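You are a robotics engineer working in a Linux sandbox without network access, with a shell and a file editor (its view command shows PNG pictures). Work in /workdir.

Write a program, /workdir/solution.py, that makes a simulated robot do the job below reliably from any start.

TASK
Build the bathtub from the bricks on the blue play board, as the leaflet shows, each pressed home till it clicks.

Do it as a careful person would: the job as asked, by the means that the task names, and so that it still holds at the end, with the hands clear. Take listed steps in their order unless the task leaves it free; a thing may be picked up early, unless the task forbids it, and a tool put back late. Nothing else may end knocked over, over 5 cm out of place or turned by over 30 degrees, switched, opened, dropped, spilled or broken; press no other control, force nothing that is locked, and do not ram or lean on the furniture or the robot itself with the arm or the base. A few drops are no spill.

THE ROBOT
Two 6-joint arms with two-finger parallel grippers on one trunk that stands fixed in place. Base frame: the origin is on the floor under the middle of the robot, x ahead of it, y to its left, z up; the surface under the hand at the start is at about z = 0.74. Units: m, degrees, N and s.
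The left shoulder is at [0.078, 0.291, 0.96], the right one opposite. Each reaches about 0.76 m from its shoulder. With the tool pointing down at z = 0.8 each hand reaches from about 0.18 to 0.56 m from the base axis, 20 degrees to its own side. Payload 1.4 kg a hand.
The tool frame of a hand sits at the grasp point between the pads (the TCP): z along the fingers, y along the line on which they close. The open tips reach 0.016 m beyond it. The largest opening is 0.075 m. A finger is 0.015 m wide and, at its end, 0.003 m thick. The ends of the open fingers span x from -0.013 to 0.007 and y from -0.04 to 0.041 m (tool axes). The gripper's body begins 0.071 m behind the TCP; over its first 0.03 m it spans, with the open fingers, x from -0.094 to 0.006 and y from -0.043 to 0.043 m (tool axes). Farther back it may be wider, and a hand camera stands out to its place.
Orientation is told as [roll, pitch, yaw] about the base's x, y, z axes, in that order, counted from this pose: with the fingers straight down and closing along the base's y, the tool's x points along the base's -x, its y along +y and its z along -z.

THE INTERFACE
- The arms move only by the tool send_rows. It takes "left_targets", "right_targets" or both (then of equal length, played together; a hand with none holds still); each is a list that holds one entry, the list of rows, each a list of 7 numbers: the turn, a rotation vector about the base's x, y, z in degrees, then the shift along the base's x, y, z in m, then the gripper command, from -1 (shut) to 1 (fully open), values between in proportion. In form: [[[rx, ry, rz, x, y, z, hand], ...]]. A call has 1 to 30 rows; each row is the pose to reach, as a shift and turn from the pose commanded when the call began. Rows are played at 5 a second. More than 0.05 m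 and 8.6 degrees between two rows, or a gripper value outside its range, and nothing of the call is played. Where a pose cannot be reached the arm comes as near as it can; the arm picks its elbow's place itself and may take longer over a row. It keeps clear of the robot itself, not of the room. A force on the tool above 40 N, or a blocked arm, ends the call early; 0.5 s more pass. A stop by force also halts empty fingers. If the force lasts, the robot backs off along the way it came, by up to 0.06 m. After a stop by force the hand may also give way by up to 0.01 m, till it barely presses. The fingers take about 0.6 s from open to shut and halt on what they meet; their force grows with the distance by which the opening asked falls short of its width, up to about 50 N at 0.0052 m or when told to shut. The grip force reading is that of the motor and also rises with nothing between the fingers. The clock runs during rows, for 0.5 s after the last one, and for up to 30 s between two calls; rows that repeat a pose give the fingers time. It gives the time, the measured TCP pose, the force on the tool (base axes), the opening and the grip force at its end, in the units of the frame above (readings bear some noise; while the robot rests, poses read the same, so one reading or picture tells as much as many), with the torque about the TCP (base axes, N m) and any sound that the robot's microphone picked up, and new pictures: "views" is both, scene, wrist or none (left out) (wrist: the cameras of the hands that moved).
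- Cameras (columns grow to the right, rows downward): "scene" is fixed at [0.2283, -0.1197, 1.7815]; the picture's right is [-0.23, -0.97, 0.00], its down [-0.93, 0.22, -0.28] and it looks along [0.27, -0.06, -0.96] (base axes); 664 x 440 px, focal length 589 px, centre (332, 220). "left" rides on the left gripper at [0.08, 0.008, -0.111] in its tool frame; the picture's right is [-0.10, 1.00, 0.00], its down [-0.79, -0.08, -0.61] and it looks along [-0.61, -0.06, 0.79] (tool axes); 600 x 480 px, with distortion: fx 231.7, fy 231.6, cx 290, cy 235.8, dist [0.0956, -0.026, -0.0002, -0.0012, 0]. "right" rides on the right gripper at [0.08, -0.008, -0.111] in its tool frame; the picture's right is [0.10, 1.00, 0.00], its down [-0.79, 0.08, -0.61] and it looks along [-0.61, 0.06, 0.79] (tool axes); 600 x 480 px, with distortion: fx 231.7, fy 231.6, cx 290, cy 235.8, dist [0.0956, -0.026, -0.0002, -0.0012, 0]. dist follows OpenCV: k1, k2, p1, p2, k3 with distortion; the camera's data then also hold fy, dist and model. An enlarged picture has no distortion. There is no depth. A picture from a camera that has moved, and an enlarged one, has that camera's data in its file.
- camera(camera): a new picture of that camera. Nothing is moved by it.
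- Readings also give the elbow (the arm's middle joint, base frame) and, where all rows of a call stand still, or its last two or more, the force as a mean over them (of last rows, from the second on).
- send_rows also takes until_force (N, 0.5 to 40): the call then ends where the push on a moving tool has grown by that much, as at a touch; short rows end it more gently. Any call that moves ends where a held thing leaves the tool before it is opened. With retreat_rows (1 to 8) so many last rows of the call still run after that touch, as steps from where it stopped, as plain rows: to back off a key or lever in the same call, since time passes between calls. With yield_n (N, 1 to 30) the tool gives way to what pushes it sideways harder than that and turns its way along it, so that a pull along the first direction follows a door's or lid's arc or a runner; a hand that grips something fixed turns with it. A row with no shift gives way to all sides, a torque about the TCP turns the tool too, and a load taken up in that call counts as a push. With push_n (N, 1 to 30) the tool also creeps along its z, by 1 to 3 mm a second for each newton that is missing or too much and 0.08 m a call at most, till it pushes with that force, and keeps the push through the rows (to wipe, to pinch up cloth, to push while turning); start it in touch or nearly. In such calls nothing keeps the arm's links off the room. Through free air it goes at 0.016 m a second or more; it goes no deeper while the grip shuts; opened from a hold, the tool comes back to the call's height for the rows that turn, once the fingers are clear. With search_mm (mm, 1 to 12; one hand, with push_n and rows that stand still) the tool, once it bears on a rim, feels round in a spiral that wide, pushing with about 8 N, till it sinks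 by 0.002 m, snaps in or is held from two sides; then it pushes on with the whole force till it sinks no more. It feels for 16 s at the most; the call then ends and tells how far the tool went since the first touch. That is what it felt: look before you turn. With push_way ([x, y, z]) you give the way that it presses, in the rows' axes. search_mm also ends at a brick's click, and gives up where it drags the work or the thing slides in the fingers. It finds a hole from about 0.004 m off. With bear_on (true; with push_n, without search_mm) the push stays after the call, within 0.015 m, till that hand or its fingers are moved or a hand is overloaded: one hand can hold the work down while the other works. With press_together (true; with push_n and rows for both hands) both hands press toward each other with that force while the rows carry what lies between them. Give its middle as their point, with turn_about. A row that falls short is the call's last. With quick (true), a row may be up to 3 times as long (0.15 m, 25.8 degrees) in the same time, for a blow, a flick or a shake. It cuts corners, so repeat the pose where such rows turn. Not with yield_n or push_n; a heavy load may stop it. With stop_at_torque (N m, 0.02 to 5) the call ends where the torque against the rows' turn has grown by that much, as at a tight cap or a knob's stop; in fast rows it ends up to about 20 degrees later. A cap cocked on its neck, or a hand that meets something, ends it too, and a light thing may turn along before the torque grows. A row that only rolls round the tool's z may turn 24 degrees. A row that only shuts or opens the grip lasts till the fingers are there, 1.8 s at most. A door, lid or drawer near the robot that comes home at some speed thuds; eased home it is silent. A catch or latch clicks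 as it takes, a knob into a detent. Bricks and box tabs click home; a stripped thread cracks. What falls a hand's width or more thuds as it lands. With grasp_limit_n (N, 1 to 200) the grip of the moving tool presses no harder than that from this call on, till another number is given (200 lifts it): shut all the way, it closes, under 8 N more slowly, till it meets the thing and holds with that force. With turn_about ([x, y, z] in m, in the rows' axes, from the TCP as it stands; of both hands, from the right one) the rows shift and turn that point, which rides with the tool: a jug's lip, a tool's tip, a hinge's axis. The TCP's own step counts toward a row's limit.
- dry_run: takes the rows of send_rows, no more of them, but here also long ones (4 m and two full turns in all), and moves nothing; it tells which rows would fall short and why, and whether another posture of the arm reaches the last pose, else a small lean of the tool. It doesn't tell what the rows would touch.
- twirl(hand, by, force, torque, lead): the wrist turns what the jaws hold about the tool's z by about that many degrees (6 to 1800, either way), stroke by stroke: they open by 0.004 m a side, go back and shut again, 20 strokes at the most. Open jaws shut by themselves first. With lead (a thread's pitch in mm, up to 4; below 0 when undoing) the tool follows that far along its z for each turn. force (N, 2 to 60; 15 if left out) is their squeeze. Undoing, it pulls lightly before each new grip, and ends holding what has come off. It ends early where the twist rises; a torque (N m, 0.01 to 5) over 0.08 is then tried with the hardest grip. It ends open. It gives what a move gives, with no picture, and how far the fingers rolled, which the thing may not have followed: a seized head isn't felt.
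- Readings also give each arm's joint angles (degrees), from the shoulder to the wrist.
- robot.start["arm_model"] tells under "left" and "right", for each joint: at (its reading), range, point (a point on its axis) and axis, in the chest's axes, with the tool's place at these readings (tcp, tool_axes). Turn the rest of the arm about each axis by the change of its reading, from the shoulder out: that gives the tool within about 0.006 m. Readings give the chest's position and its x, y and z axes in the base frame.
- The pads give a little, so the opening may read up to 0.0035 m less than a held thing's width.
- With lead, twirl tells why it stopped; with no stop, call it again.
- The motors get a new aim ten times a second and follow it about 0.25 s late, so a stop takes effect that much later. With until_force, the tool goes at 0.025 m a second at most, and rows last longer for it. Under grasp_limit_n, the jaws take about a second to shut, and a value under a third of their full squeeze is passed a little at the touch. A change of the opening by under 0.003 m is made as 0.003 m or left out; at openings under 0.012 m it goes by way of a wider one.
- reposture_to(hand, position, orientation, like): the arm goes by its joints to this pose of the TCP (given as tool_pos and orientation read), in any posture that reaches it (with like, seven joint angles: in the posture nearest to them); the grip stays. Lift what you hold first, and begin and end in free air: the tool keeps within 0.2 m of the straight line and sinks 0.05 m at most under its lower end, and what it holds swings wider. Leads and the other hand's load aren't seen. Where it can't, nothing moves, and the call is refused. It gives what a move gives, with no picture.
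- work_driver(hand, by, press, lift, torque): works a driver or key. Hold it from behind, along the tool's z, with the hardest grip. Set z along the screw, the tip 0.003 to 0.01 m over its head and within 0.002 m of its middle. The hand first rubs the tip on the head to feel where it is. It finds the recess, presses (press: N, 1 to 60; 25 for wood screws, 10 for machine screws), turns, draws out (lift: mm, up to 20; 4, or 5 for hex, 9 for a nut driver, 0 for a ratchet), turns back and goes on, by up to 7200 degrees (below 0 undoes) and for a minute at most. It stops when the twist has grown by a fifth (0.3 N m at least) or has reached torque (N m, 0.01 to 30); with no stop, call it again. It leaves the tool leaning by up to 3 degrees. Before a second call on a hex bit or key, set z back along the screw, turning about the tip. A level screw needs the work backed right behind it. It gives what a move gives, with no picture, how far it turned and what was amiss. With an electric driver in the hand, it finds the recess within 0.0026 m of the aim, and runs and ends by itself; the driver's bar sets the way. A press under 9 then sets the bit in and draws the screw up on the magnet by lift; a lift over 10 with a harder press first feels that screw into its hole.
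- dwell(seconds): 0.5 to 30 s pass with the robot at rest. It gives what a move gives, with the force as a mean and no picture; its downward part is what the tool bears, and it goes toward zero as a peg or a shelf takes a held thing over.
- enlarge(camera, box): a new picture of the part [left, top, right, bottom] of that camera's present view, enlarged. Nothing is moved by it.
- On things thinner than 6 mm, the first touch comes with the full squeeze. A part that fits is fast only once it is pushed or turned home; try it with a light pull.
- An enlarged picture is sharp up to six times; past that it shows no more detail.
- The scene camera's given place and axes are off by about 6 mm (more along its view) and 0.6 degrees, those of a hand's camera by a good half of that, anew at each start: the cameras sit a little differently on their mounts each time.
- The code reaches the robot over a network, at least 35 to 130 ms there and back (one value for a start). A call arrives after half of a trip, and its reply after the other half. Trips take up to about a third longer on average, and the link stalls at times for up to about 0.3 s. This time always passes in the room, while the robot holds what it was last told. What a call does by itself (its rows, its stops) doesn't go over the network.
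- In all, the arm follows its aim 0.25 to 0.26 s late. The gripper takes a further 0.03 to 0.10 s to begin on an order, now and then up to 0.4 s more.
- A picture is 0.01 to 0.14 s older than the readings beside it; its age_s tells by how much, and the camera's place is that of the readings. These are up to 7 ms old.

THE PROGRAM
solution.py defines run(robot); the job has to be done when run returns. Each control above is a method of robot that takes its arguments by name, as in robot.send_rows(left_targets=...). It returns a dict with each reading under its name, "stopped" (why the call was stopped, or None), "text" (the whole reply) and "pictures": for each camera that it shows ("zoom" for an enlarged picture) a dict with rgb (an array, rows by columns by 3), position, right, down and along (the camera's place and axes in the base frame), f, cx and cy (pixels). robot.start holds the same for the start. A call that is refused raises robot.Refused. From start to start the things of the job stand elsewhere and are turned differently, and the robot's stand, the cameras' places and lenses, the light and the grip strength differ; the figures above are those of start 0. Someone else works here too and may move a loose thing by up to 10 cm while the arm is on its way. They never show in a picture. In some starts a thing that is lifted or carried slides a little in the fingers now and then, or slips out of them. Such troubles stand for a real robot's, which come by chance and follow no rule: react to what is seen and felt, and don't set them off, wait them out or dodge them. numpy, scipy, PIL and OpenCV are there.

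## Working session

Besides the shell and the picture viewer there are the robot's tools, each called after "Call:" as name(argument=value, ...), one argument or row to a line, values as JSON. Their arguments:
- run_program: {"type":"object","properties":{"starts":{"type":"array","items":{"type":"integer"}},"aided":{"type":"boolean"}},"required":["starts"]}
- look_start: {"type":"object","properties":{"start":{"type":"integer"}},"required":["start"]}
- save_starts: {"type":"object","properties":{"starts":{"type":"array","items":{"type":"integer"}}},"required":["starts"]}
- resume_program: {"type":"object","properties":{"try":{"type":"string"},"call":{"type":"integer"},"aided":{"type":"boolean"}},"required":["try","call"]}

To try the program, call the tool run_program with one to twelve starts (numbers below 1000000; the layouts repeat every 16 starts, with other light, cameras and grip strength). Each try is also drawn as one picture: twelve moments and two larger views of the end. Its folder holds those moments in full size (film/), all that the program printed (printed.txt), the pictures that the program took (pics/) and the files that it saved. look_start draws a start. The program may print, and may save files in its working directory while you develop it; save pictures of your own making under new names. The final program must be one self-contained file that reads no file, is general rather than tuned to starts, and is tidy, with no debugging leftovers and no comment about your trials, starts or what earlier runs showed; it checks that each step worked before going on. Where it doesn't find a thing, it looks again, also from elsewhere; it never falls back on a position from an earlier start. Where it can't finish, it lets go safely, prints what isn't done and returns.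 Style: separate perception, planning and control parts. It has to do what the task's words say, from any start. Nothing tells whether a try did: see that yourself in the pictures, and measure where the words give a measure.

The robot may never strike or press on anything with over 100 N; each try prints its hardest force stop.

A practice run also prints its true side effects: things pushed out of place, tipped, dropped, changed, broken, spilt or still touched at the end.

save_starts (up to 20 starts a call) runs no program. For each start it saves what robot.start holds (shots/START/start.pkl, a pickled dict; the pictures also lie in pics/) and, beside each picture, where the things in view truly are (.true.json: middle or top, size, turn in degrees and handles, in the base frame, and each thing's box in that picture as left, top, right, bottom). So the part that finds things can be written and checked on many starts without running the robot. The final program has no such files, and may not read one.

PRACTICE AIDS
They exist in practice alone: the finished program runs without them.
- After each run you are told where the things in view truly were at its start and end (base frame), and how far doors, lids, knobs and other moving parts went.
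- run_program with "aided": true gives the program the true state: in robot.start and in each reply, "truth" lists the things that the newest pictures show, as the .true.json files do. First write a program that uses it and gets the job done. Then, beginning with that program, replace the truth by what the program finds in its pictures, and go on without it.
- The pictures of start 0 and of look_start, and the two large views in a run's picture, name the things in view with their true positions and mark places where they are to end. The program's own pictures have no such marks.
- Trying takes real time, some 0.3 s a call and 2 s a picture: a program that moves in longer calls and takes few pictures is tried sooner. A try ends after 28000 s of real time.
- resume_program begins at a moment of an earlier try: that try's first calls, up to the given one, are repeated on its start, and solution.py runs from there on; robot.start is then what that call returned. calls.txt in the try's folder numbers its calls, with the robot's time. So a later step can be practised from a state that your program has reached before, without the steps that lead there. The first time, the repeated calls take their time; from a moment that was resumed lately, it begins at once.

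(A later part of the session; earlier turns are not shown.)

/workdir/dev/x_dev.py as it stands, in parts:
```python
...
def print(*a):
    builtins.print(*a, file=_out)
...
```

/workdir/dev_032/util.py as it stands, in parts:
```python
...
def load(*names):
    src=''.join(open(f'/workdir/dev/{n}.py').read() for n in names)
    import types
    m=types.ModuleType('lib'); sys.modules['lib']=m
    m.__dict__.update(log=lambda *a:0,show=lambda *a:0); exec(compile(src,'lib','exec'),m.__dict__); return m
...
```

```bash
cd /workdir/dev; cat g4_plan.py
```

```text
def straight(start, goal, pace):
    """Poses on the straight way to the goal, at most pace millimetres apart."""
    step = difference(goal, start)
    count = int(max(norm(step[:3]), 5 * norm(step[3:])) / pace) + 1
    return [blend(start, goal, (i + 1) / count) for i in range(count)]


def swing(arm, start, goal):
    """Joint angles from start to goal, easing in and out."""
    step = difference(arm.pose_at(goal), arm.pose_at(start))
    count = int(max(norm(step[:3]) / 32, norm(step[3:]) / 5.5, np.abs(goal - start).max() / 7)) + 2
    shares = np.arange(1, count + 1) / count
    return [start + (goal - start) * (0.6 * share + 0.2 * (1 - np.cos(np.pi * share))) for share in shares]


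LOOKOUTS = {"left": (-14, -36), "right": (20, -4, -28)}


def lookout(arm, bearing, distance):
    """A pose high over the table from which the hand's camera looks nearly straight down."""
    side = 90 if arm.side == "right" else -90
    return shift(*arm.kinematics.foot) @ spin(Z, bearing) @ pose(
        turn(side * Z) @ turn(22 * Y) @ POINTING_DOWN, (distance, 0, TABLE + 215))


def lookout_over(arms, point):
    """The arm and the pose that give the best view of a point."""
    right, left = arms
    arm = right if norm(point[:2] - right.kinematics.foot) < 600 else left
    way = point[:2] - arm.kinematics.foot
    return arm, lookout(arm, heading(way) + (13 if arm is right else -13), np.clip(norm(way) - 60, 300, 385))


def lookouts(arms, offset, distance):
    """Arms and poses whose views cover the board."""
    return [(arm, lookout(arm, bearing + offset, distance)) for arm in arms[::-1] for bearing in LOOKOUTS[arm.side]]


def resting(arm):
    """A pose out of the other arm's way."""
    return shift(*arm.kinematics.foot) @ spin(Z, -25 if arm.side == "right" else 20) @ pose(
        POINTING_DOWN, (270, 0, TABLE + 190))


def pad_points(heights, spacing):
    """Points (x, z) spread over a finger's inner face, and the finger's thickness there."""
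    points = []
    for z in heights:
        back = finger_back(z)
        thickness = np.interp(z, *np.array([FINGER_ROOT, FINGER_KINK, FINGER_TIP_OUTER]).T[:0:-1])
        points += [(x, thickness, z) for x in np.linspace(back, 6.2, int((6.2 - back) / spacing) + 2)]
    return np.array(points)


PAD = pad_points(np.arange(TIP, -8, -0.75), 0.75) * [1, 0, 1]
FINGER = np.vstack([pad_points((16, 13, 10, 6, 2), 4), pad_points((-4, -11, -18, -26, -38, -50, -62), 9)])
HOUSING = np.array([*product(np.linspace(-92, 4, 7), np.linspace(-48, 48, 7), [-73]),
                    *product((66, 80, 94), (-20, 0, 20), (-97, -125)),
                    *product((-45, 0, 40), (-40, 0, 40), [-125])])


def gripper_points(opening):
    """Points on the gripper's skin in the tool's frame, and the extra room that each one needs."""
    fingers = np.vstack([on_finger(FINGER * [1, face, 1], opening, side) for face in (0, 1) for side in (-1, 1)])
    points = np.vstack([fingers, HOUSING])
    return points, np.clip(-points[:, 2] / 12, 0, 7)


@dataclass
class Scene:
    """What is known of the table: the board, the loose bricks, and the base with what is built on it."""

    board: Board = None
    loose: list = field(default_factory=list)
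    tub: Part = None
    built: int = 0

    @property
    def parts(self):
        return self.loose + [self.tub] * (self.tub is not None)

    def without(self, part):
        return replace(self, loose=[p for p in self.loose if p is not part], tub=None if self.tub is part else self.tub)

    def known(self, kind):
        return [part for part in self.parts if part.kind == kind and not part.lost]

    @property
    def needed(self):
        return [BASE] + [step.kind for step in LEAFLET[self.built:]]

    @property
    def missing(self):
        """The kinds of which fewer are known than the rest of the leaflet needs."""
        return [kind for kind in KINDS if len(self.known(kind)) < self.needed.count(kind)]

    def add_brick(self):
        self.built += 1
        self.tub.model = tub_model(self.built)

    def relocate(self, part, place):
        """Give a part its newly seen place. A small shift holds for all that were surveyed in the same view."""
        moved = replace(part, place=place).middle - part.middle
        for other in self.without(part).loose:
            if other.view is part.view is not None and part is not self.tub and norm(moved) < 14:
                other.place = shift(*moved[:2]) @ other.place
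        part.place, part.lost = place, False

    def take_in(self, views):
        """Take in top views with their upright parts, and search them for toppled bricks that are still missing."""
        for view, parts in views:
            self.merge(view, [grounded(view, part, self.board) for part in parts])
        for view, _ in views:
            for kind in self.missing:
                if kind != BASE:
                    others = [part for part in self.parts if not part.lost]
                    self.merge(view, find_toppled(view, kind, others, self.board))

    def merge(self, view, seen):
        """Replace what was known of the area that a view covers by what is seen there."""
        back = inverse(view.camera)
        kept = []
        for part in self.parts:
            if part.fresh or not view.usable(view.project(apply(back @ part.place, part.kind.corners)), 12).all():
                kept.append(part)
            elif not any(part.kind == other.kind and part.overlaps(other) for other in seen):
                kept += find_again(view, part)
        needed, self.loose, self.tub = self.needed, [], None
        for part in without_doubles(kept + seen):
            if part.kind in needed:
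                needed.remove(part.kind)
                if part.kind == BASE:
                    self.tub = part
                else:
                    self.loose.append(part)

    def gap(self, points, room=0.0):
        """The least distance of the points from any part, less the room that they need."""
        least, room = 40.0, np.broadcast_to(room, len(points))
        for part in self.parts:
            local = apply(inverse(part.place), points)
            near = ((local > part.model.low - least) & (local < part.model.high + least)).all(1)
            if near.any():
                least = min(least, (part.model.distance(local[near]) - room[near]).min())
        return least

    def admits(self, tool, opening, gap, caution=1.0):
        """Whether the gripper is clear of the parts, of the ground and of what stands behind the board."""
        points, room = gripper_points(opening)
        points = apply(tool, points)
        behind = points[:, 0] - np.polyval(self.board.back, points[:, 1]) - 0.2 * (points[:, 2] - TABLE)
        above = points[:, 2] - caution * room - self.board.ground(points - [3, 0, 0])
        return behind.max() < 28 and above.min() > -1.5 and self.gap(points, room) >= gap


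@dataclass(frozen=True, eq=False)
class Grasp:
    """The tool's pose in a brick's frame before and after the fingers shut, and how wide they are."""

    hold: np.ndarray
    shut: np.ndarray
    width: float
    opening: float
    by_studs: bool
    lands: bool
    cost: float


def grips(kind, up, closing):
    """Ways to pinch a brick along one of its axes: (width, offset, tip height, by the studs, cost)."""
    size, height = 2 * abs(kind.half @ closing), 2 * abs(kind.half @ up)
    if size < 66 and not (closing[2] and kind.round):
        heights = (0.0,) if height < 10 else (9.0, 13.0, 4.0) if up[2] > 0 else (2.5,)
        yield from ((size, 0.0, tip, False, i + 4 * (size > 60)) for i, tip in enumerate(heights))
    count = round(size / PITCH)
    if not closing[2] and up[2] >= 0 and (count > 4 or count > 2 and kind.height == PLATE):
        for start, span in product(range(1, count), (4, 2, 1)):
            if start + span < count and (span > 1 or count == 3):
                offset = (start + span / 2 - count / 2) * PITCH
                yield ((span - 1) * PITCH + 2 * STUD_RADIUS, offset, kind.height if up[2] else 2.0, True,
                       10 + 2 * (span < 4) + 0.3 * abs(offset))


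@cache
def grasps(kind, up, leaning):
    """Grasps of a brick whose own axis up points upward, the best first; leaning allows a slanted tool."""
    up, result = np.array(up), []
    middle, height = kind.height / 2 * Z, 2 * abs(kind.half @ up)
    ground = middle @ up - height / 2 - STUD_HEIGHT * (up[2] < 0)
    spread = range(0, 360, 15) if kind.round and up[2] and leaning else range(0, 360, 90)
    for closing in (turn(up * angle) @ np.roll(np.abs(up), 1) for angle in spread):
        along, square = np.cross(up, closing), closing.round() if not kind.round or not up[2] else X
        if up[2] <= 0 and square[2]:
            continue
        length = abs(kind.half @ np.cross(up, square))
        for width, offset, tip, by_studs, price in grips(kind, up, square):
            rolls = (0, -8, 8, -15, 15, -22, 22) if leaning and up[2] > 0 and height > 10 and not by_studs else (0,)
            for pitch, roll in product(range(-40, 36, 5) if leaning else (0,), rolls):
                axes = np.c_[along, closing, -up] @ turn(pitch * Y) @ turn(roll * X)
                pad = PAD @ axes.T
                depth = pad @ up - (pad @ up).min()
                touching = pad[depth < (STUD_HEIGHT if by_studs and up[2] else min(height - tip, 12))]
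                slant = np.radians(abs(roll))
                opening = width + 3.7 if by_studs else min(WIDEST, width + 12 + height * np.sin(slant))
                rise = ground + tip - (pad @ up).min() + opening / 2 * np.sin(slant)
                if by_studs and not up[2]:
                    shifts = [(kind.height - middle[2] - touching[:, 2].min()) * along[2] + (touching @ along).mean()]
                elif by_studs:
                    rows = np.unique((kind.studs @ along).round())
                    shifts = list(rows) if abs(pitch) > 5 or len(rows) == 1 else list(rows[1:] - PITCH / 2)
                else:
                    shifts = [s for s in (0, -4.2, 4.2, -14, 14, -24, 24, -36, 36) if abs(s) < length - 2]
                for slip in shifts:
                    position = (middle - up * (middle @ up) + offset * closing + rise * up
                                + (slip - (touching @ along).mean()) * along)
                    cost = price + 0.5 * abs(pitch) + 1.2 * abs(roll) + 0.4 * abs(slip)
                    upright = pose(axes @ turn(-roll * X), position)
                    hold = pose(axes, position + (upright[:3, 2] - axes[:, 2]) @ closing * closing * (TIP - 6))
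                    result.append(Grasp(hold, upright, width, opening, by_studs,
                                        tip == 0 or by_studs and up[2] > 0, cost))
    return sorted(result, key=lambda grasp: grasp.cost)


@cache
def tub_grasps():
    """Grasps of a base with bricks on it: across its first foot."""
    foot = LEAFLET[0].place
    return [replace(grasp, hold=foot @ grasp.hold, shut=foot @ grasp.shut)
            for grasp in grasps(FOOT, tuple(Z), True) if grasp.width > 60]


def backed_off(tool, distance):
    return tool @ shift(0, 0, -distance)


def workable(arm, scene, tool, opening, gap, reserve=4, caution=1.0):
    """Whether the arm can come to this pose along the tool's axis and lift something from it."""
    return (all(arm.margin(p) > reserve for p in (tool, shift(0, 0, 14) @ tool, backed_off(tool, 40)))
            and all(scene.admits(backed_off(tool, distance), opening, gap, caution) for distance in (0, 12, 26, 40)))


def obstacles(scene, part):
    """What the gripper has to keep clear of when it takes a part."""
    return scene if len(part.model.members) > 1 else scene.without(part)


def neighbours(scene, part, grasp):
    """The parts that the gripper comes close to when it takes a part."""
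    points = apply(part.place @ grasp.hold, gripper_points(grasp.opening)[0])
    return [other for other in scene.without(part).parts if not other.lost and Scene(loose=[other]).gap(points) < 20]


def widest_opening(arm, scene, part, grasp):
    """How far to open the fingers around a part; None if the grasp does not suit the part's place."""
    tool, options = part.place @ grasp.hold, [(grasp.opening, 0.5)]
    if not grasp.by_studs and grasp.opening < grasp.width + 13:
        options = [(min(grasp.width + extra, WIDEST), 5) for extra in (24, 17)] + options
    return first(opening for opening, gap in options if workable(arm, obstacles(scene, part), tool, opening, gap, 0.5))


def turned(kind):
    """The turns about its upright that leave a brick as it was."""
    return [spin(Z, angle) for angle in range(0, 360, max(kind.symmetry, 15))]


def release_opening(grasp):
    return grasp.opening if grasp.by_studs else grasp.width + 3.5


@cache
def building_grasps(step):
    """Grasps, in the frame of the step's place, that leave the fingers room among the bricks set before."""
    options = []
    for grasp in grasps(step.kind, tuple(Z), False):
        tool, gap = step.place @ grasp.hold, finger_room(step, grasp.hold, grasp)
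        if gap > 1.0:
            options.append((grasp.cost + angle_between(tool[:3, 0], -Y) / 12 + 3 * max(0, 2.5 - gap), grasp))
    options.sort(key=lambda option: option[0])
    return [grasp for cost, grasp in options if cost < options[0][0] + 6]


def finger_room(step, hold, grasp):
    """How near the fingers come to the bricks set before, when they hold a brick like this."""
    built = Scene(tub=Part(BASE, pose(), tub_model(LEAFLET.index(step))))
    return min(built.gap(apply(step.place @ hold, gripper_points(opening)[0]))
               for opening in (grasp.width - 1, release_opening(grasp)))


@cache
def tamping_poses(step, built):
    """Poses in the base's frame in which the shut fingertips rest on a step's brick, right over its footing."""
    tub, studs = Scene(tub=Part(BASE, pose(), tub_model(built))), footing(step)
    top = step.place @ shift(*studs.mean(0) + (step.kind.height + STUD_HEIGHT) * Z)
    yaws = [yaw for yaw in range(0, 360, 90) if np.ptp(studs @ turn(yaw * Z), axis=0) @ (X - Y) > -1]
    for offset, roll in ((1.5, 0), (-1.5, 0), (1.5, 10), (1.5, -10)):
        poses = [top @ pose(turn(yaw * Z) @ POINTING_DOWN @ turn(roll * X)) @ shift(offset, 0, -TIP) for yaw in yaws]
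        poses = [tool for tool in poses if tub.gap(apply(backed_off(tool, 4), gripper_points(0)[0])) > 2.5]
        if poses:
            break
    return poses


def plan_tamping(arm, scene, step):
    """The handiest of these poses that the arm reaches, or None."""
    poses = [tool for tool in tamping_poses(step, max(scene.built, LEAFLET.index(step) + 1))
             if min(arm.margin(backed_off(scene.tub.place @ tool, distance)) for distance in (0, 25)) > 0.5]
    return min(poses, key=lambda tool: angle_between(tool[:3, 0], -Y), default=None)


def attitudes(part, grasp, righting):
    """Orientations in which to set a held part down: as it lay, or a quarter turn nearer to upright."""
    up = up_axis(part.place)
    if up[2] > 0 or not righting:
        return [turn_onto(up, Z) if up[2] >= 0 else turn(180 * X)]
    closing, tool = grasp.shut[:3, 1], grasp.shut[:3, 2]
    new_up = -unit(tool - up * (tool @ up))
    if abs(tool @ up) > 0.85 or new_up[2] < 0.9 and up[2] == 0:
        return []
    axes = np.array([closing, np.cross(new_up, closing), new_up])
    return [axes @ turn(unit(np.cross(up, new_up)) * lean) for lean in (10, 15, 20)]


def plan_set_down(arm, scene, part, grasp, spots, righting=True):
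    """A pose over one of the spots in which the arm can set the held part down, well clear of the others."""
    others, is_base = scene.without(part), part.kind == BASE
    body = np.vstack([part.model.edges[::6, :3], part.model.corners])
    yaws = range(0, 360, 20) if not is_base else (-90, 90)[:1 + is_symmetric(scene.built)]
    spots = [spot for spot in spots if norm(spot[:2] - arm.kinematics.foot) < 600]
    for spot, attitude in product(spots, attitudes(part, grasp, righting)):
        places = [set_on(pose(turn(yaw * Z) @ attitude), part.kind, spot) for yaw in yaws]
        places = [place for place in places if arm.kinematics.within_reach(place @ grasp.shut)]
        for place in sorted(places, key=lambda p: abs(arm.angles_for(p @ grasp.shut)[5]))[:4]:
            points = apply(place, body)
            flat = all((scene.board.ground(points + sway * X) == spot[2]).all() for sway in (-12, 12))
            if (flat or is_base) and others.gap(points) > (8 if is_base else 24) \
                    and workable(arm, others, place @ grasp.shut, grasp.opening, 8, caution=2.8):
                return place
    return None


def spots_along(board, distances, near):
    """Spots in rows at these distances behind the board's front edge, the nearest first."""
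    spots = [np.array([np.polyval(board.front, y) + distance, y, BOARD if distance > 0 else TABLE])
             for y in np.arange(*board.ends, 25) for distance in distances]
    return sorted(spots, key=lambda spot: norm(spot - near))


def parking_spots(builder, board, near):
    """Spots that the building arm reaches with its tool upright, those on the table before the board first."""
    spots = spots_along(board, (-60, -110), near) + spots_along(board, (-145, 40), near)
    return [spot for spot in spots if 250 < norm(spot[:2] - builder.kinematics.foot) < 430]


def reach_over(builder, site, built):
    """The building arm's least margin at the bricks that are still to be set on a tub at this pose."""
    return min(builder.margin(shift(0, 0, 15) @ site @ step.place @ building_grasps(step)[0].hold)
               for step in LEAFLET[built:])


def in_the_way(scene, site, gap=16):
    there = Scene(tub=Part(BASE, site, model_of(BASE)))
    return [part for part in scene.loose if there.gap(apply(part.place, part.model.edges[::4, :3])) < gap]


@dataclass
class Move:
    """An arm takes a part, seen as lying at start, and sets it down at goal or, with no goal, builds it in."""

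    arm: object
    part: Part
    grasp: Grasp
    start: np.ndarray
    goal: np.ndarray = None


class Planner:
    """Chooses the next move. The first arm builds; the other one fetches what lies out of its reach."""

    def __init__(self, arms, scene):
        self.arms, self.builder, self.scene = arms, arms[0], scene
        self.failures, self.has_moved_base = Counter(), False

    def next_move(self):
        scene, step = self.scene, LEAFLET[self.scene.built]
        if scene.built <= 2 and not self.is_well_placed(scene.tub):
            return first(map(self.siting, self.sites()[:4]))
        bricks = sorted(scene.known(step.kind), key=lambda part: norm(part.middle - scene.tub.middle))
        return first(chain((self.parking(part, scene.tub.place) for part in self.shadowed()),
                           (self.direct(part, step) for part in bricks),
                           (self.parking(part, scene.tub.place) for part in bricks),
                           (self.freeing(part, scene.tub.place) for part in bricks)))

    def is_well_placed(self, tub):
        """Whether the base lies flat on the board, and the building arm reaches all of it with its tool upright."""
        board, built = self.scene.board, self.scene.built
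        reach = reach_over(self.builder, tub.place, built)
        handy = reach > 9 and tub.middle[0] < np.polyval(board.front, tub.middle[1]) + 62
        flat = tub.level and (board.ground(apply(tub.place, BASE.corners * [1, 0.6 if built else 0.7, 1])) == BOARD).all()
        return flat and (handy or reach > 1 and (built > 0 or self.has_moved_base))

    def sites(self):
        """Poses for the base at the board's front edge, the emptiest and handiest first."""
        scene, options = self.scene, []
        for y in np.arange(scene.board.ends[0] + 90, scene.board.ends[1] - 90, 15):
            site = pose(turn(-90 * Z), (np.polyval(scene.board.front, y) + 50, y, BOARD))
            reach = reach_over(self.builder, site, 0)
            if reach > 6:
                cost = len(in_the_way(scene, site)) - min(reach, 18) / 4 + abs(y - scene.tub.middle[1]) / 300
                options.append((cost, site))
        return [site for _, site in sorted(options, key=lambda option: option[0])]

    def siting(self, site):
        """The next move toward having the base at this site."""
        tub, blocking = self.scene.tub, in_the_way(self.scene, site)
        if blocking:
            return first(plan(part, site) for plan in (self.parking, self.freeing) for part in blocking)
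        nearer = [spot for spot in spots_along(self.scene.board, (50, -70), site[:3, 3])
                  if norm(spot - site[:3, 3]) < norm(tub.middle - site[:3, 3]) - 40]
        return (self.ferry(tub, [site[:3, 3]]) or self.ferry(tub, nearer)
                or self.freeing(tub, site))

    def shadowed(self):
        """Loose bricks that could not be picked up any more once the tub has grown beside them."""
        scene = self.scene
        for part in in_the_way(scene, scene.tub.place, 30):
            last = max(index for index, step in enumerate(LEAFLET) if step.kind == part.kind)
            later = replace(scene, loose=[part], tub=replace(scene.tub, model=tub_model(last)))
            if not part.lost and first(self.picks(later, part, True)) is None:
                yield part

    def direct(self, part, step):
        """The move by which the building arm takes a brick and sets it."""
        arm, others = self.builder, self.scene.without(part)
        for gap, grasp in product((5, 2.5, 1.2), building_grasps(step) if part.tilt < 30 else ()):
            if self.failures[arm, grasp] < 2 and arm.margin(self.scene.tub.place @ step.place @ grasp.hold) > 0.5:
                places = [part.place @ symmetry for symmetry in turned(part.kind)]
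                for place in sorted(places, key=lambda p: abs(arm.angles_for(p @ grasp.hold)[5])):
                    if workable(arm, others, place @ grasp.hold, grasp.opening, gap, 7):
                        return Move(arm, part, grasp, place)
        return None

    def parking(self, part, site):
        """A move to a parking spot away from the site; a toppled brick may need to be righted or moved first."""
        scene = replace(self.scene, loose=self.scene.loose + [Part(BASE, site, tub_model(len(LEAFLET)))])
        spots = parking_spots(self.builder, scene.board, (part.middle + site[:3, 3]) / 2)
        spots = [spot for spot in spots if norm(spot - part.middle) > 30]
        move = self.ferry(part, spots, scene)
        if move is None and up_axis(part.place)[2] <= 0:
            move = (self.ferry(part, spots_along(scene.board, (-60, -110), part.middle)[:16], scene)
                    or self.ferry(part, spots, scene, righting=False))
        return move

    def freeing(self, part, site):
        """A move that takes a neighbour away from a part that the fingers cannot get at."""
        points = apply(part.place, part.model.edges[::4, :3])
        gaps = {other: Scene(loose=[other]).gap(points) for other in self.scene.without(part).loose if not other.lost}
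        return first(self.parking(other, site) for other in sorted(gaps, key=gaps.get) if gaps[other] < 40)

    def ferry(self, part, spots, later=None, righting=True):
        """A move that brings a part to one of the spots; later is the scene that its new place has to suit."""
        for arm, grasp in self.picks(self.scene, part, righting):
            goal = plan_set_down(arm, later or self.scene, part, grasp, spots, righting)
            if goal is not None:
                return Move(arm, part, grasp, part.place, goal)
        return None

    def picks(self, scene, part, righting):
        """Ways to pick a part up at all, the best first, as (arm, grasp)."""
        distances = {arm: norm(arm.kinematics.foot - part.middle[:2]) for arm in self.arms}
        arms = [arm for arm in sorted(distances, key=distances.get) if distances[arm] < 720]
        up = up_axis(part.place)
        options = tub_grasps() if len(part.model.members) > 1 else grasps(part.kind, tuple(up), True)
        options = [grasp for grasp in options if up[2] > 0 or attitudes(part, grasp, righting)]
        others, offered = obstacles(scene, part), Counter()
        for (gap, reserve), grasp, arm in product(((5, 18), (5, 5), (2, 5)), options, arms):
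            tool = part.place @ grasp.hold
            if offered[arm] < 25 and not offered[arm, grasp] and self.failures[arm, grasp] < 2 \
                    and arm.kinematics.within_reach(tool) and workable(arm, others, tool, grasp.opening, gap, reserve):
                offered.update([arm, (arm, grasp)])
                yield arm, grasp


def raised(arm, tool, height):
    """The pose lifted to at least this height, and drawn in toward the arm as far as its reach asks."""
    tool = shift(0, 0, max(0.0, height - tool[2, 3])) @ tool
    inward = shift(*8 * unit(arm.kinematics.foot - tool[:2, 3]))
    for _ in range(25):
        if arm.margin(tool) > 2:
            break
        tool = inward @ tool
    return tool


def route(arm, scene, goal, opening, load=()):
    """Joint angles that lead clear of all parts, and those that lead on over them to the goal.

    The load holds points of a held part, in the tool's frame."""
    points = np.vstack([gripper_points(opening)[0], gripper_points(0)[0], *load])
    for height in (0, *range(int(BOARD) + 60, int(BOARD) + 220, 25)):
        start, end = raised(arm, arm.pose, height), raised(arm, goal, height)
        across = swing(arm, arm.angles_for(start), arm.angles_for(end))
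        swept = [apply(tool, points) for tool in (start, *map(arm.pose_at, across[1:-1]))]
        if all(p[:, 2].min() > BOARD + 10 and scene.gap(p) > 18 for p in swept):
            break
    up, down = [[arm.angles_for(p) for p in straight(a, b, 20)] * (norm(difference(a, b)) > 1)
                for a, b in ((arm.pose, start), (end, goal))]
    return up, across + down
```

```bash
cd /workdir/runs/034_start49; grep -n -E "DONE|HEARD|TAMP|ANEW|ADOPT|UNS|Looking|Giving|CRASH|Not set|bathtub|PICK|DOWN|survey|SETBACK" out.txt | cut -c1-220 | head -120; cat /tmp/c.sh; cat /workdir/dev/x_dev.py
```

```text
6:survey missing []
8:PICK green 6x10 plate right at [ 499.43 -156.77  750.2 ] tilt 0 studs tool z [ 0.  0. -1.] t 44.3
20:DOWN green 6x10 plate [-1.05  1.47 -3.54 -0.07  0.37  0.19] t 72.4
24:PICK yellow 2x4 brick left at [460.57 151.25 749.6 ] tilt 0  tool z [ 0. -0. -1.] t 24.4
36:DOWN yellow 2x4 brick [-0.25  0.21 -8.17  0.13  0.23 -0.07] t 101.2
40:PICK yellow 2x4 brick right at [386.57 -37.26 749.6 ] tilt 0  tool z [ 0. -0. -1.] t 79.9
100:  HEARD click None
107:DONE 1 unclicked 0 t 145.1 call 109 rt 724
109:PICK yellow 2x4 brick left at [644.54 154.26 749.6 ] tilt 0  tool z [ 0.5   0.01 -0.87] t 108.5
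124:DOWN yellow 2x4 brick [ 2.79 -4.98 -4.09  0.41  0.08 -0.11] t 171.4
128:PICK yellow 2x4 brick right at [392.16 -42.22 749.6 ] tilt 0  tool z [ 0. -0. -1.] t 149.9
131:Looking again, because the yellow 2x4 brick is not where it was.
132:SETBACK call 135
134:survey missing []
136:PICK yellow 2x4 brick right at [311.29  42.49 749.6 ] tilt 0  tool z [-0.  0. -1.] t 190.3
179:  HEARD click None
186:DONE 2 unclicked 0 t 222.9 call 167 rt 1030
188:PICK white 2x8 plate right at [ 452.82 -424.48  750.2 ] tilt 0  tool z [-0.  0. -1.] t 222.9
228:  HEARD click None
235:DONE 3 unclicked 0 t 253.9 call 193 rt 1332
237:PICK white 2x8 plate left at [521.14  50.34 750.2 ] tilt 0  tool z [ 0.01 -0.17 -0.98] t 178.6
254:DOWN white 2x8 plate [ 1.5  -3.3   1.36  0.48 -0.4  -0.21] t 280.8
258:PICK white 2x8 plate right at [389.36 -90.73 743.2 ] tilt 0 studs tool z [-0.  0. -1.] t 259.8
292:  HEARD click None
299:DONE 4 unclicked 0 t 314.7 call 237 rt 1744
301:PICK blue 2x3 plate right at [ 481.34 -529.19  750.2 ] tilt 0 studs tool z [-0.  0. -1.] t 314.7
334:  HEARD click None
342:DONE 5 unclicked 0 t 340.9 call 258 rt 2036
344:PICK blue 2x3 plate right at [ 636.14 -521.05  750.2 ] tilt 0  tool z [ 0.34 -0.46 -0.82] t 340.9
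360:DOWN blue 2x3 plate [ 3.89 -3.29 -2.19 -0.48 -1.41 -0.35] t 362.7
364:PICK blue 2x3 plate right at [ 395.06 -364.49  743.2 ] tilt 0 studs tool z [-0.  0. -1.] t 365.5
397:  HEARD click None
405:DONE 6 unclicked 0 t 389.9 call 300 rt 2462
407:PICK white 1x6 brick right at [ 636.87 -344.23  756.6 ] tilt 0  tool z [ 0.37  0.44 -0.82] t 389.9
427:DOWN white 1x6 brick [ 2.89 -1.28  2.19 -0.61 -0.44  0.68] t 414.4
431:PICK white 1x6 brick right at [ 392.78 -311.22  749.6 ] tilt 0  tool z [ 0. -0. -1.] t 417.2
470:  HEARD click None
478:DONE 7 unclicked 0 t 445.1 call 347 rt 2854
480:PICK white 1x6 brick left at [611.49   4.74 756.6 ] tilt 0  tool z [ 0.55 -0.15 -0.82] t 288.9
502:DOWN white 1x6 brick [ 16.87 -15.83  -0.73  -1.6   -1.67  -0.07] t 471.3
506:PICK white 1x6 brick right at [ 407.93 -126.19  749.6 ] tilt 0  tool z [ 0. -0. -1.] t 449.6
550:  HEARD click None
557:DONE 8 unclicked 0 t 509.5 call 397 rt 3347
559:PICK white 1x4 brick right at [432.92  94.9  755.96] tilt 12  tool z [ 0.21  0.01 -0.98] t 509.5
603:  HEARD click None
611:DONE 9 unclicked 0 t 538.5 call 423 rt 3558
613:PICK white 1x4 brick right at [ 432.84 -621.44  747.65] tilt 90  tool z [ 0.57 -0.03 -0.82] t 538.5
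616:Looking again, because the white 1x4 brick is not where it was.
617:SETBACK call 427
619:survey missing []
621:PICK white 1x4 brick right at [ 428.65 -601.49  747.65] tilt 91  tool z [ 0.59 -0.03 -0.81] t 552.6
624:Looking again, because the white 1x4 brick is not where it was.
625:SETBACK call 437
627:survey missing []
629:PICK white 1x4 brick right at [ 429.87 -602.28  747.65] tilt 91  tool z [ 0.59 -0.03 -0.8 ] t 566.3
646:DOWN white 1x4 brick [-0.63 -0.71 -6.1   0.05 -0.07 -0.06] t 589.9
650:PICK white 1x4 brick right at [ 342.56 -413.14  749.6 ] tilt 0  tool z [ 0. -0. -1.] t 592.9
688:  HEARD click None
696:DONE 10 unclicked 0 t 621.3 call 488 rt 3977
698:PICK pink 2x2 round brick right at [621.36 -76.84 756.6 ] tilt 0  tool z [ 0.5  -0.   -0.87] t 621.3
717:DOWN pink 2x2 round brick [ 2.95  1.97 -4.76  0.06 -0.57  0.11] t 647.1
721:PICK pink 2x2 round brick right at [ 391.25 -160.06  749.6 ] tilt 0  tool z [ 0.  0. -1.] t 650.1
769:  HEARD click None
777:DONE 11 unclicked 0 t 680.6 call 538 rt 4237
779:PICK brown 1x4 plate left at [510.97 170.83 743.2 ] tilt 0  tool z [-0. -0. -1.] t 479.5
805:UNSTRADDLED
807:PICK brown 1x4 plate left at [514.95 145.41 743.2 ] tilt 0  tool z [-0.  0. -1.] t 706.9
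833:UNSTRADDLED
835:PICK brown 1x4 plate left at [517.6  144.66 743.2 ] tilt 0  tool z [-0.  0. -1.] t 728.0
861:UNSTRADDLED
863:PICK brown 1x4 plate left at [521.31 143.75 743.2 ] tilt 0  tool z [ 0.  0. -1.] t 748.9
876:DOWN brown 1x4 plate [ 4.05 -2.08 -8.79  1.29  1.74 -0.47] t 766.0
880:PICK brown 1x4 plate right at [391.77 -42.96 743.2 ] tilt 0  tool z [ 0. -0. -1.] t 684.2
883:Looking again, because the brown 1x4 plate is not where it was.
884:SETBACK call 623
886:survey missing []
888:PICK brown 1x4 plate left at [414.8   81.88 743.2 ] tilt 0  tool z [-0.  0. -1.] t 773.0
891:Looking again, because the brown 1x4 plate is not where it was.
892:SETBACK call 636
894:survey missing []
896:PICK brown 1x4 plate left at [414.52  88.76 743.2 ] tilt 0  tool z [ 0.  0. -1.] t 813.4
899:Looking again, because the brown 1x4 plate is not where it was.
900:SETBACK call 649
902:survey missing []
904:PICK brown 1x4 plate left at [414.26  87.54 743.2 ] tilt 0  tool z [ 0. -0. -1.] t 843.1
907:Looking again, because the brown 1x4 plate is not where it was.
908:SETBACK call 662
910:survey missing []
912:PICK brown 1x4 plate left at [414.34  88.   743.2 ] tilt 0  tool z [ 0.  0. -1.] t 872.9
915:Looking again, because the brown 1x4 plate is not where it was.
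916:SETBACK call 675
918:survey missing []
920:PICK brown 1x4 plate left at [414.76  88.24 743.2 ] tilt 0  tool z [ 0.  0. -1.] t 902.6
923:Looking again, because the brown 1x4 plate is not where it was.
924:SETBACK call 688
926:survey missing []
928:PICK brown 1x4 plate left at [414.94  88.43 743.2 ] tilt 0  tool z [-0. -0. -1.] t 932.2
931:Looking again, because the brown 1x4 plate is not where it was.
932:SETBACK call 701
934:survey missing []
936:PICK brown 1x4 plate left at [415.41  87.49 743.2 ] tilt 0  tool z [ 0.03 -0.08 -1.  ] t 962.1
939:Looking again, because the brown 1x4 plate is not where it was.
940:SETBACK call 714
942:survey missing []
944:PICK brown 1x4 plate left at [414.8   87.02 743.2 ] tilt 0  tool z [ 0.03 -0.08 -1.  ] t 992.0
947:Looking again, because the brown 1x4 plate is not where it was.
948:SETBACK call 727
950:survey missing []
952:PICK brown 1x4 plate right at [415.64  85.92 743.2 ] tilt 0  tool z [ 0. -0. -1.] t 1030.1
978:UNSTRADDLED
980:PICK brown 1x4 plate right at [422.04  72.23 743.2 ] tilt 0  tool z [-0. -0. -1.] t 1059.0
1025:  HEARD click None
1033:DONE 12 unclicked 0 t 1097.6 call 782 rt 5701
1035:PICK purple 1x2 brick right at [ 544.66 -355.83  756.6 ] tilt 0  tool z [ 0. -0. -1.] t 1097.6
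1101:  HEARD click None
1109:DONE 13 unclicked 0 t 1134.1 call 816 rt 5868
1111:PICK grey 1x2 brick right at [461.73  -0.62 756.6 ] tilt 0  tool z [ 0.  0. -1.] t 1134.1
1152:  HEARD click None
1160:DONE 14 unclicked 0 t 1169.2 call 842 rt 5997
1162:PICK blue 1x1 round brick left at [573.2 136.  749.6] tilt 0  tool z [ 0.18 -0.18 -0.97] t 1021.8
#!/bin/bash
# c.sh run pattern before after [nth]   compact context, only key lines unless ALL=1
f=/workdir/runs/$1/out.txt; F='fit |sight moved|== call'; [ -n "$ALL" ] && F='== call'
grep -v -E "$F" $f > /tmp/c.txt; n=$(grep -n -E "$2" /tmp/c.txt | sed -n "${5:-1}p" | cut -d: -f1); a=$((n-$3)); [ $a -lt 1 ] && a=1
sed -n "$a,$((n+$4))p" /tmp/c.txt | sed -E 's/ E \[ ?-?0\. +-?0\. +/ E[/; s/ +/ /g; s/ (brick|plate)//; s/ lift .*//; s/ t [0-9.]+$//; s/([0-9]\.[0-9])[0-9]/\1/g; s/\[ /[/g' | cut -c1-${W:-130}


# ---- development helpers ----
import pickle, builtins, os, time, sys, traceback
np.set_printoptions(suppress=True, linewidth=220, precision=2)
_out = open('out.txt', 'a', buffering=1)
def print(*a):
    builtins.print(*a, file=_out)
T0 = time.time()
class Rec:
    def __init__(s, robot): s.robot = robot; s.start = s.start0 = robot.start; s.log = []; s.Refused = robot.Refused; s.calls = 0
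    def __getattr__(s, n):
        def f(**kw):
            r = getattr(s.robot, n)(**kw); s.calls += 1
            s.log.append((n, kw, {k: v for k, v in r.items() if k not in ('pictures', 'truth')})); return r
        return f
rec = Rec
log = print
_n = [0]
def show(picture, fit, tag):
    img = picture.rgb.copy(); img[picture.blocked > 0] = img[picture.blocked > 0] * 0.7
    px = picture.project(apply(fit.place, fit.rows[:, :3]))
    for p, s in zip(px, fit.support): cv2.circle(img, tuple((np.clip(p, -99, 999) * 16).round().astype(int).tolist()), 9, (255, 255, 0) if s > .4 else (255, 0, 0), -1, cv2.LINE_AA, 4)
    _n[0] += 1; cv2.imwrite('d%03d_%s.jpg' % (_n[0], tag), img[..., ::-1]); _out.write('[%d]' % _n[0])
def keep(view, found):
    _n[0] += 1; pickle.dump(dict(rgb=view.rgb, f=view.f, centre=view.centre, camera=view.camera, blocked=view.blocked), open('v%03d.pkl' % _n[0], 'wb'))
    print('[%d] view' % _n[0], ' '.join('%s%d:%d' % (p.kind.colour[:2], len(p.kind.studs), 100 * p.evidence) for p in found))
def dump(b):
    pickle.dump(b.right.robot.log, open('log.pkl', 'wb')); return 'END rt %.0f' % (time.time() - T0)
def freeze(b):
    robot = b.right.robot
    if time.time() - T0 > CAP or os.path.exists('/tmp/stop') or os.path.exists('stop'): raise Defeat('of the time cap')
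    if b.scene.tub is None: return ''
    def part(p): return dict(kind=KINDS.index(p.kind), place=p.place, evidence=p.evidence, level=p.level, lost=p.lost, view=id(p.view) if p.view is not None else None)
    def arm(a): return {k: (v if k != 'reply' else {x: y for x, y in v.items() if x not in ('pictures', 'arm_model')}) for k, v in a.__dict__.items() if k not in ('robot', 'kinematics')}
    d = dict(arms=[arm(a) for a in b.arms], board=b.scene.board.__dict__, loose=[part(p) for p in b.scene.loose], tub=part(b.scene.tub), built=b.scene.built,
             fastened=b.fastened, active=b.active.side, moved=b.planner.has_moved_base)
    if not os.path.exists('start.pkl'): pickle.dump(robot.start0, open('start.pkl', 'wb'))
    pickle.dump(d, open('s%04d.pkl' % robot.calls, 'wb')); return ''
def thaw(robot, path):
    d = pickle.load(open(path, 'rb')); robot.start = robot.start0 = pickle.load(open(os.path.dirname(path) + '/start.pkl', 'rb')); b = Builder(robot); views = {None: None}
    for a, s in zip(b.arms, d['arms']): a.__dict__.update(s)
    b.active = b.right if d['active'] == 'right' else b.left; b.planner.has_moved_base = d['moved']
    def part(p): k = KINDS[p['kind']]; return Part(k, p['place'], tub_model(d['built']) if k == BASE else model_of(k), p['evidence'], p['level'], False, views.setdefault(p['view'], object()), p['lost'])
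    b.scene.__dict__.update(board=Board(**d['board']), loose=[part(p) for p in d['loose']], tub=part(d['tub']), built=d['built'])
    b.fastened = d.get('fastened', d['built'])
    if 'fastened' not in d: b.right.clicks = d['built']; b.left.clicks = 0
    robot.calls = int(path[-8:-4]); return b
CAP = 9000
```

```bash
cd /workdir/runs; python - <<'E'
import pickle,glob
for r in sorted(glob.glob('034_start*')):
    f=sorted(glob.glob(r+'/s0*.pkl'))[0]
    d=pickle.load(open(f,'rb')); print(r,d['board'], [ (round(p['place'][0,3]),round(p['place'][1,3]),round(p['place'][2,3])) for p in d['loose'] if p['place'][2,3]<744])
E
sed -n 1,8p 034_start49/out.txt | cut -c1-200; cat /tmp/vv.py; cat /tmp/mo.py; ls 034_start49 | grep -v -E '^(d[0-9]|v[0-9]|s0)'
```

```text
034_start48 {'front': array([-1.54173662e-03,  4.41252920e+02]), 'back': array([-5.12557969e-04,  6.68081589e+02]), 'ends': (np.float64(-615.8281634361194), np.float64(161.25616275090766))} [(427, -561, 743)]
034_start49 {'front': array([-1.04557959e-02,  4.46831244e+02]), 'back': array([-6.26460673e-03,  6.72976080e+02]), 'ends': (np.float64(-612.9323184262325), np.float64(103.25071868447353))} [(576, 117, 740), (461, 151, 740), (645, 154, 740)]
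034_start50 {'front': array([5.01146394e-03, 4.42508386e+02]), 'back': array([9.69916312e-03, 6.72318907e+02]), 'ends': (np.float64(-523.7480795186534), np.float64(199.08156934089405))} [(563, 224, 740), (463, 248, 740), (509, 231, 740), (641, 246, 740)]
034_start51 {'front': array([-7.49864708e-03,  4.42598129e+02]), 'back': array([-9.65321120e-03,  6.65818526e+02]), 'ends': (np.float64(-511.4920574506752), np.float64(279.28883018471714))} []
034_start52 {'front': array([1.07285985e-02, 4.43601077e+02]), 'back': array([9.06284827e-03, 6.70654452e+02]), 'ends': (np.float64(-627.2040664935811), np.float64(182.08490279519594))} []
034_start53 {'front': array([1.43885430e-02, 4.49311051e+02]), 'back': array([2.59462717e-03, 6.71892416e+02]), 'ends': (np.float64(-520.4703306629411), np.float64(198.5998448853249))} [(553, 217, 740), (452, 236, 740), (648, 244, 740)]
034_start54 {'front': array([8.82677773e-03, 4.44729159e+02]), 'back': array([-1.97277166e-03,  6.68445977e+02]), 'ends': (np.float64(-623.5417838745745), np.float64(157.3287813882886))} [(438, 4, 740)]
034_start55 {'front': array([-1.09356608e-03,  4.39680200e+02]), 'back': array([9.19819329e-03, 6.69114125e+02]), 'ends': (np.float64(-576.647131012232), np.float64(231.8783947426799))} []
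034_start56 {'front': array([-2.11111289e-02,  4.39118635e+02]), 'back': array([-6.14907040e-03,  6.69840778e+02]), 'ends': (np.float64(-609.892218591598), np.float64(165.47669862945236))} []
034_start57 {'front': array([-2.21296295e-02,  4.39688727e+02]), 'back': array([-1.22691511e-02,  6.70413628e+02]), 'ends': (np.float64(-572.5319699736062), np.float64(142.57021636868672))} [(453, 191, 740), (634, 196, 740), (555, 205, 740)]
034_start58 {'front': array([-3.76645725e-03,  4.44138104e+02]), 'back': array([2.41048197e-03, 6.71793341e+02]), 'ends': (np.float64(-597.4106070722751), np.float64(190.42456026101343))} []
034_start59 {'front': array([4.16044732e-03, 4.38813551e+02]), 'back': array([6.42637315e-03, 6.70378927e+02]), 'ends': (np.float64(-576.2309997357916), np.float64(137.10537926605758))} [(429, 87, 741), (465, 185, 740), (641, 182, 740), (515, 188, 740)]
[1] view ye8:94 wh6:87 ye8:86 re1:86 br4:81 bl1:81 wh16:58
[2] view gr60:65 wh4:93 ye8:93 wh16:93 wh6:89 re1:88 bl1:85 gr2:83 br4:72
[3] view gr60:93 wh6:91 pi4:88 gr2:65
[4] view wh16:89 wh6:85 pu2:83 bl6:77 bl6:74
[5] view bl6:87 gr4:84 gr2:82 bl6:82
survey missing []
== call 39 cpu 15 rt 147 
PICK green 6x10 plate right at [ 499.43 -156.77  750.2 ] tilt 0 studs tool z [ 0.  0. -1.] t 44.3
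import sys,pickle,cv2,numpy as np
ims=[];run=None
for a in sys.argv[1:]:
    if 'start' in a: run=a; continue
    d=pickle.load(open(f'/workdir/runs/{run}/v{int(a):03d}.pkl','rb')); im=d['rgb'].copy(); im[d['blocked']>0]=im[d['blocked']>0]*.6
    im=cv2.resize(im,(800,int(800*im.shape[0]/im.shape[1])),interpolation=cv2.INTER_AREA); c=np.zeros((560,800,3),np.uint8); c[:im.shape[0]]=im[:560]
    cv2.putText(c,f'{run[9:]}:{a}',(5,20),0,.6,(0,255,0),2); ims.append(c)
while len(ims)%2: ims.append(np.zeros_like(ims[0]))
cv2.imwrite('/tmp/m.jpg',np.vstack([np.hstack(ims[i:i+2]) for i in range(0,len(ims),2)])[...,::-1])
import sys,glob,cv2,numpy as np
# mo.py run ids... -> /tmp/m.jpg
ims=[]; run=None
for a in sys.argv[1:]:
    if 'start' in a: run=a; continue
    f=glob.glob(f'/workdir/runs/{run}/d{int(a):03d}_*.jpg')
    if not f: continue
    im=cv2.imread(f[0]); im=cv2.resize(im,(480,384),interpolation=cv2.INTER_AREA); cv2.putText(im,f'{run[9:]}:{a}',(5,20),0,.6,(0,255,0),2); ims.append(im)
c=3 if len(ims)>4 else 2
while len(ims)%c: ims.append(np.zeros_like(ims[0]))
cv2.imwrite('/tmp/m.jpg',np.vstack([np.hstack(ims[i:i+c]) for i in range(0,len(ims),c)]))
calls.txt
film
film.png
log.pkl
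out.txt
pics
printed.txt
s1008.pkl
s1036.pkl
s1054.pkl
s1082.pkl
s1110.pkl
s1138.pkl
s1170.pkl
solution.py
start.pkl
```

```bash
cd /workdir/runs; python /tmp/vv.py 034_start49 1 2 034_start50 1 2; ls 034_start49/pics | head; ls /workdir/shots | head -30
```

```text
000_left.json
000_left.png
000_right.json
000_right.png
000_scene.json
000_scene.png
007_zoom.json
007_zoom.png
009_zoom.json
009_zoom.png
0
1
10
11
12
13
14
15
2
3
4
5
6
7
8
9
```

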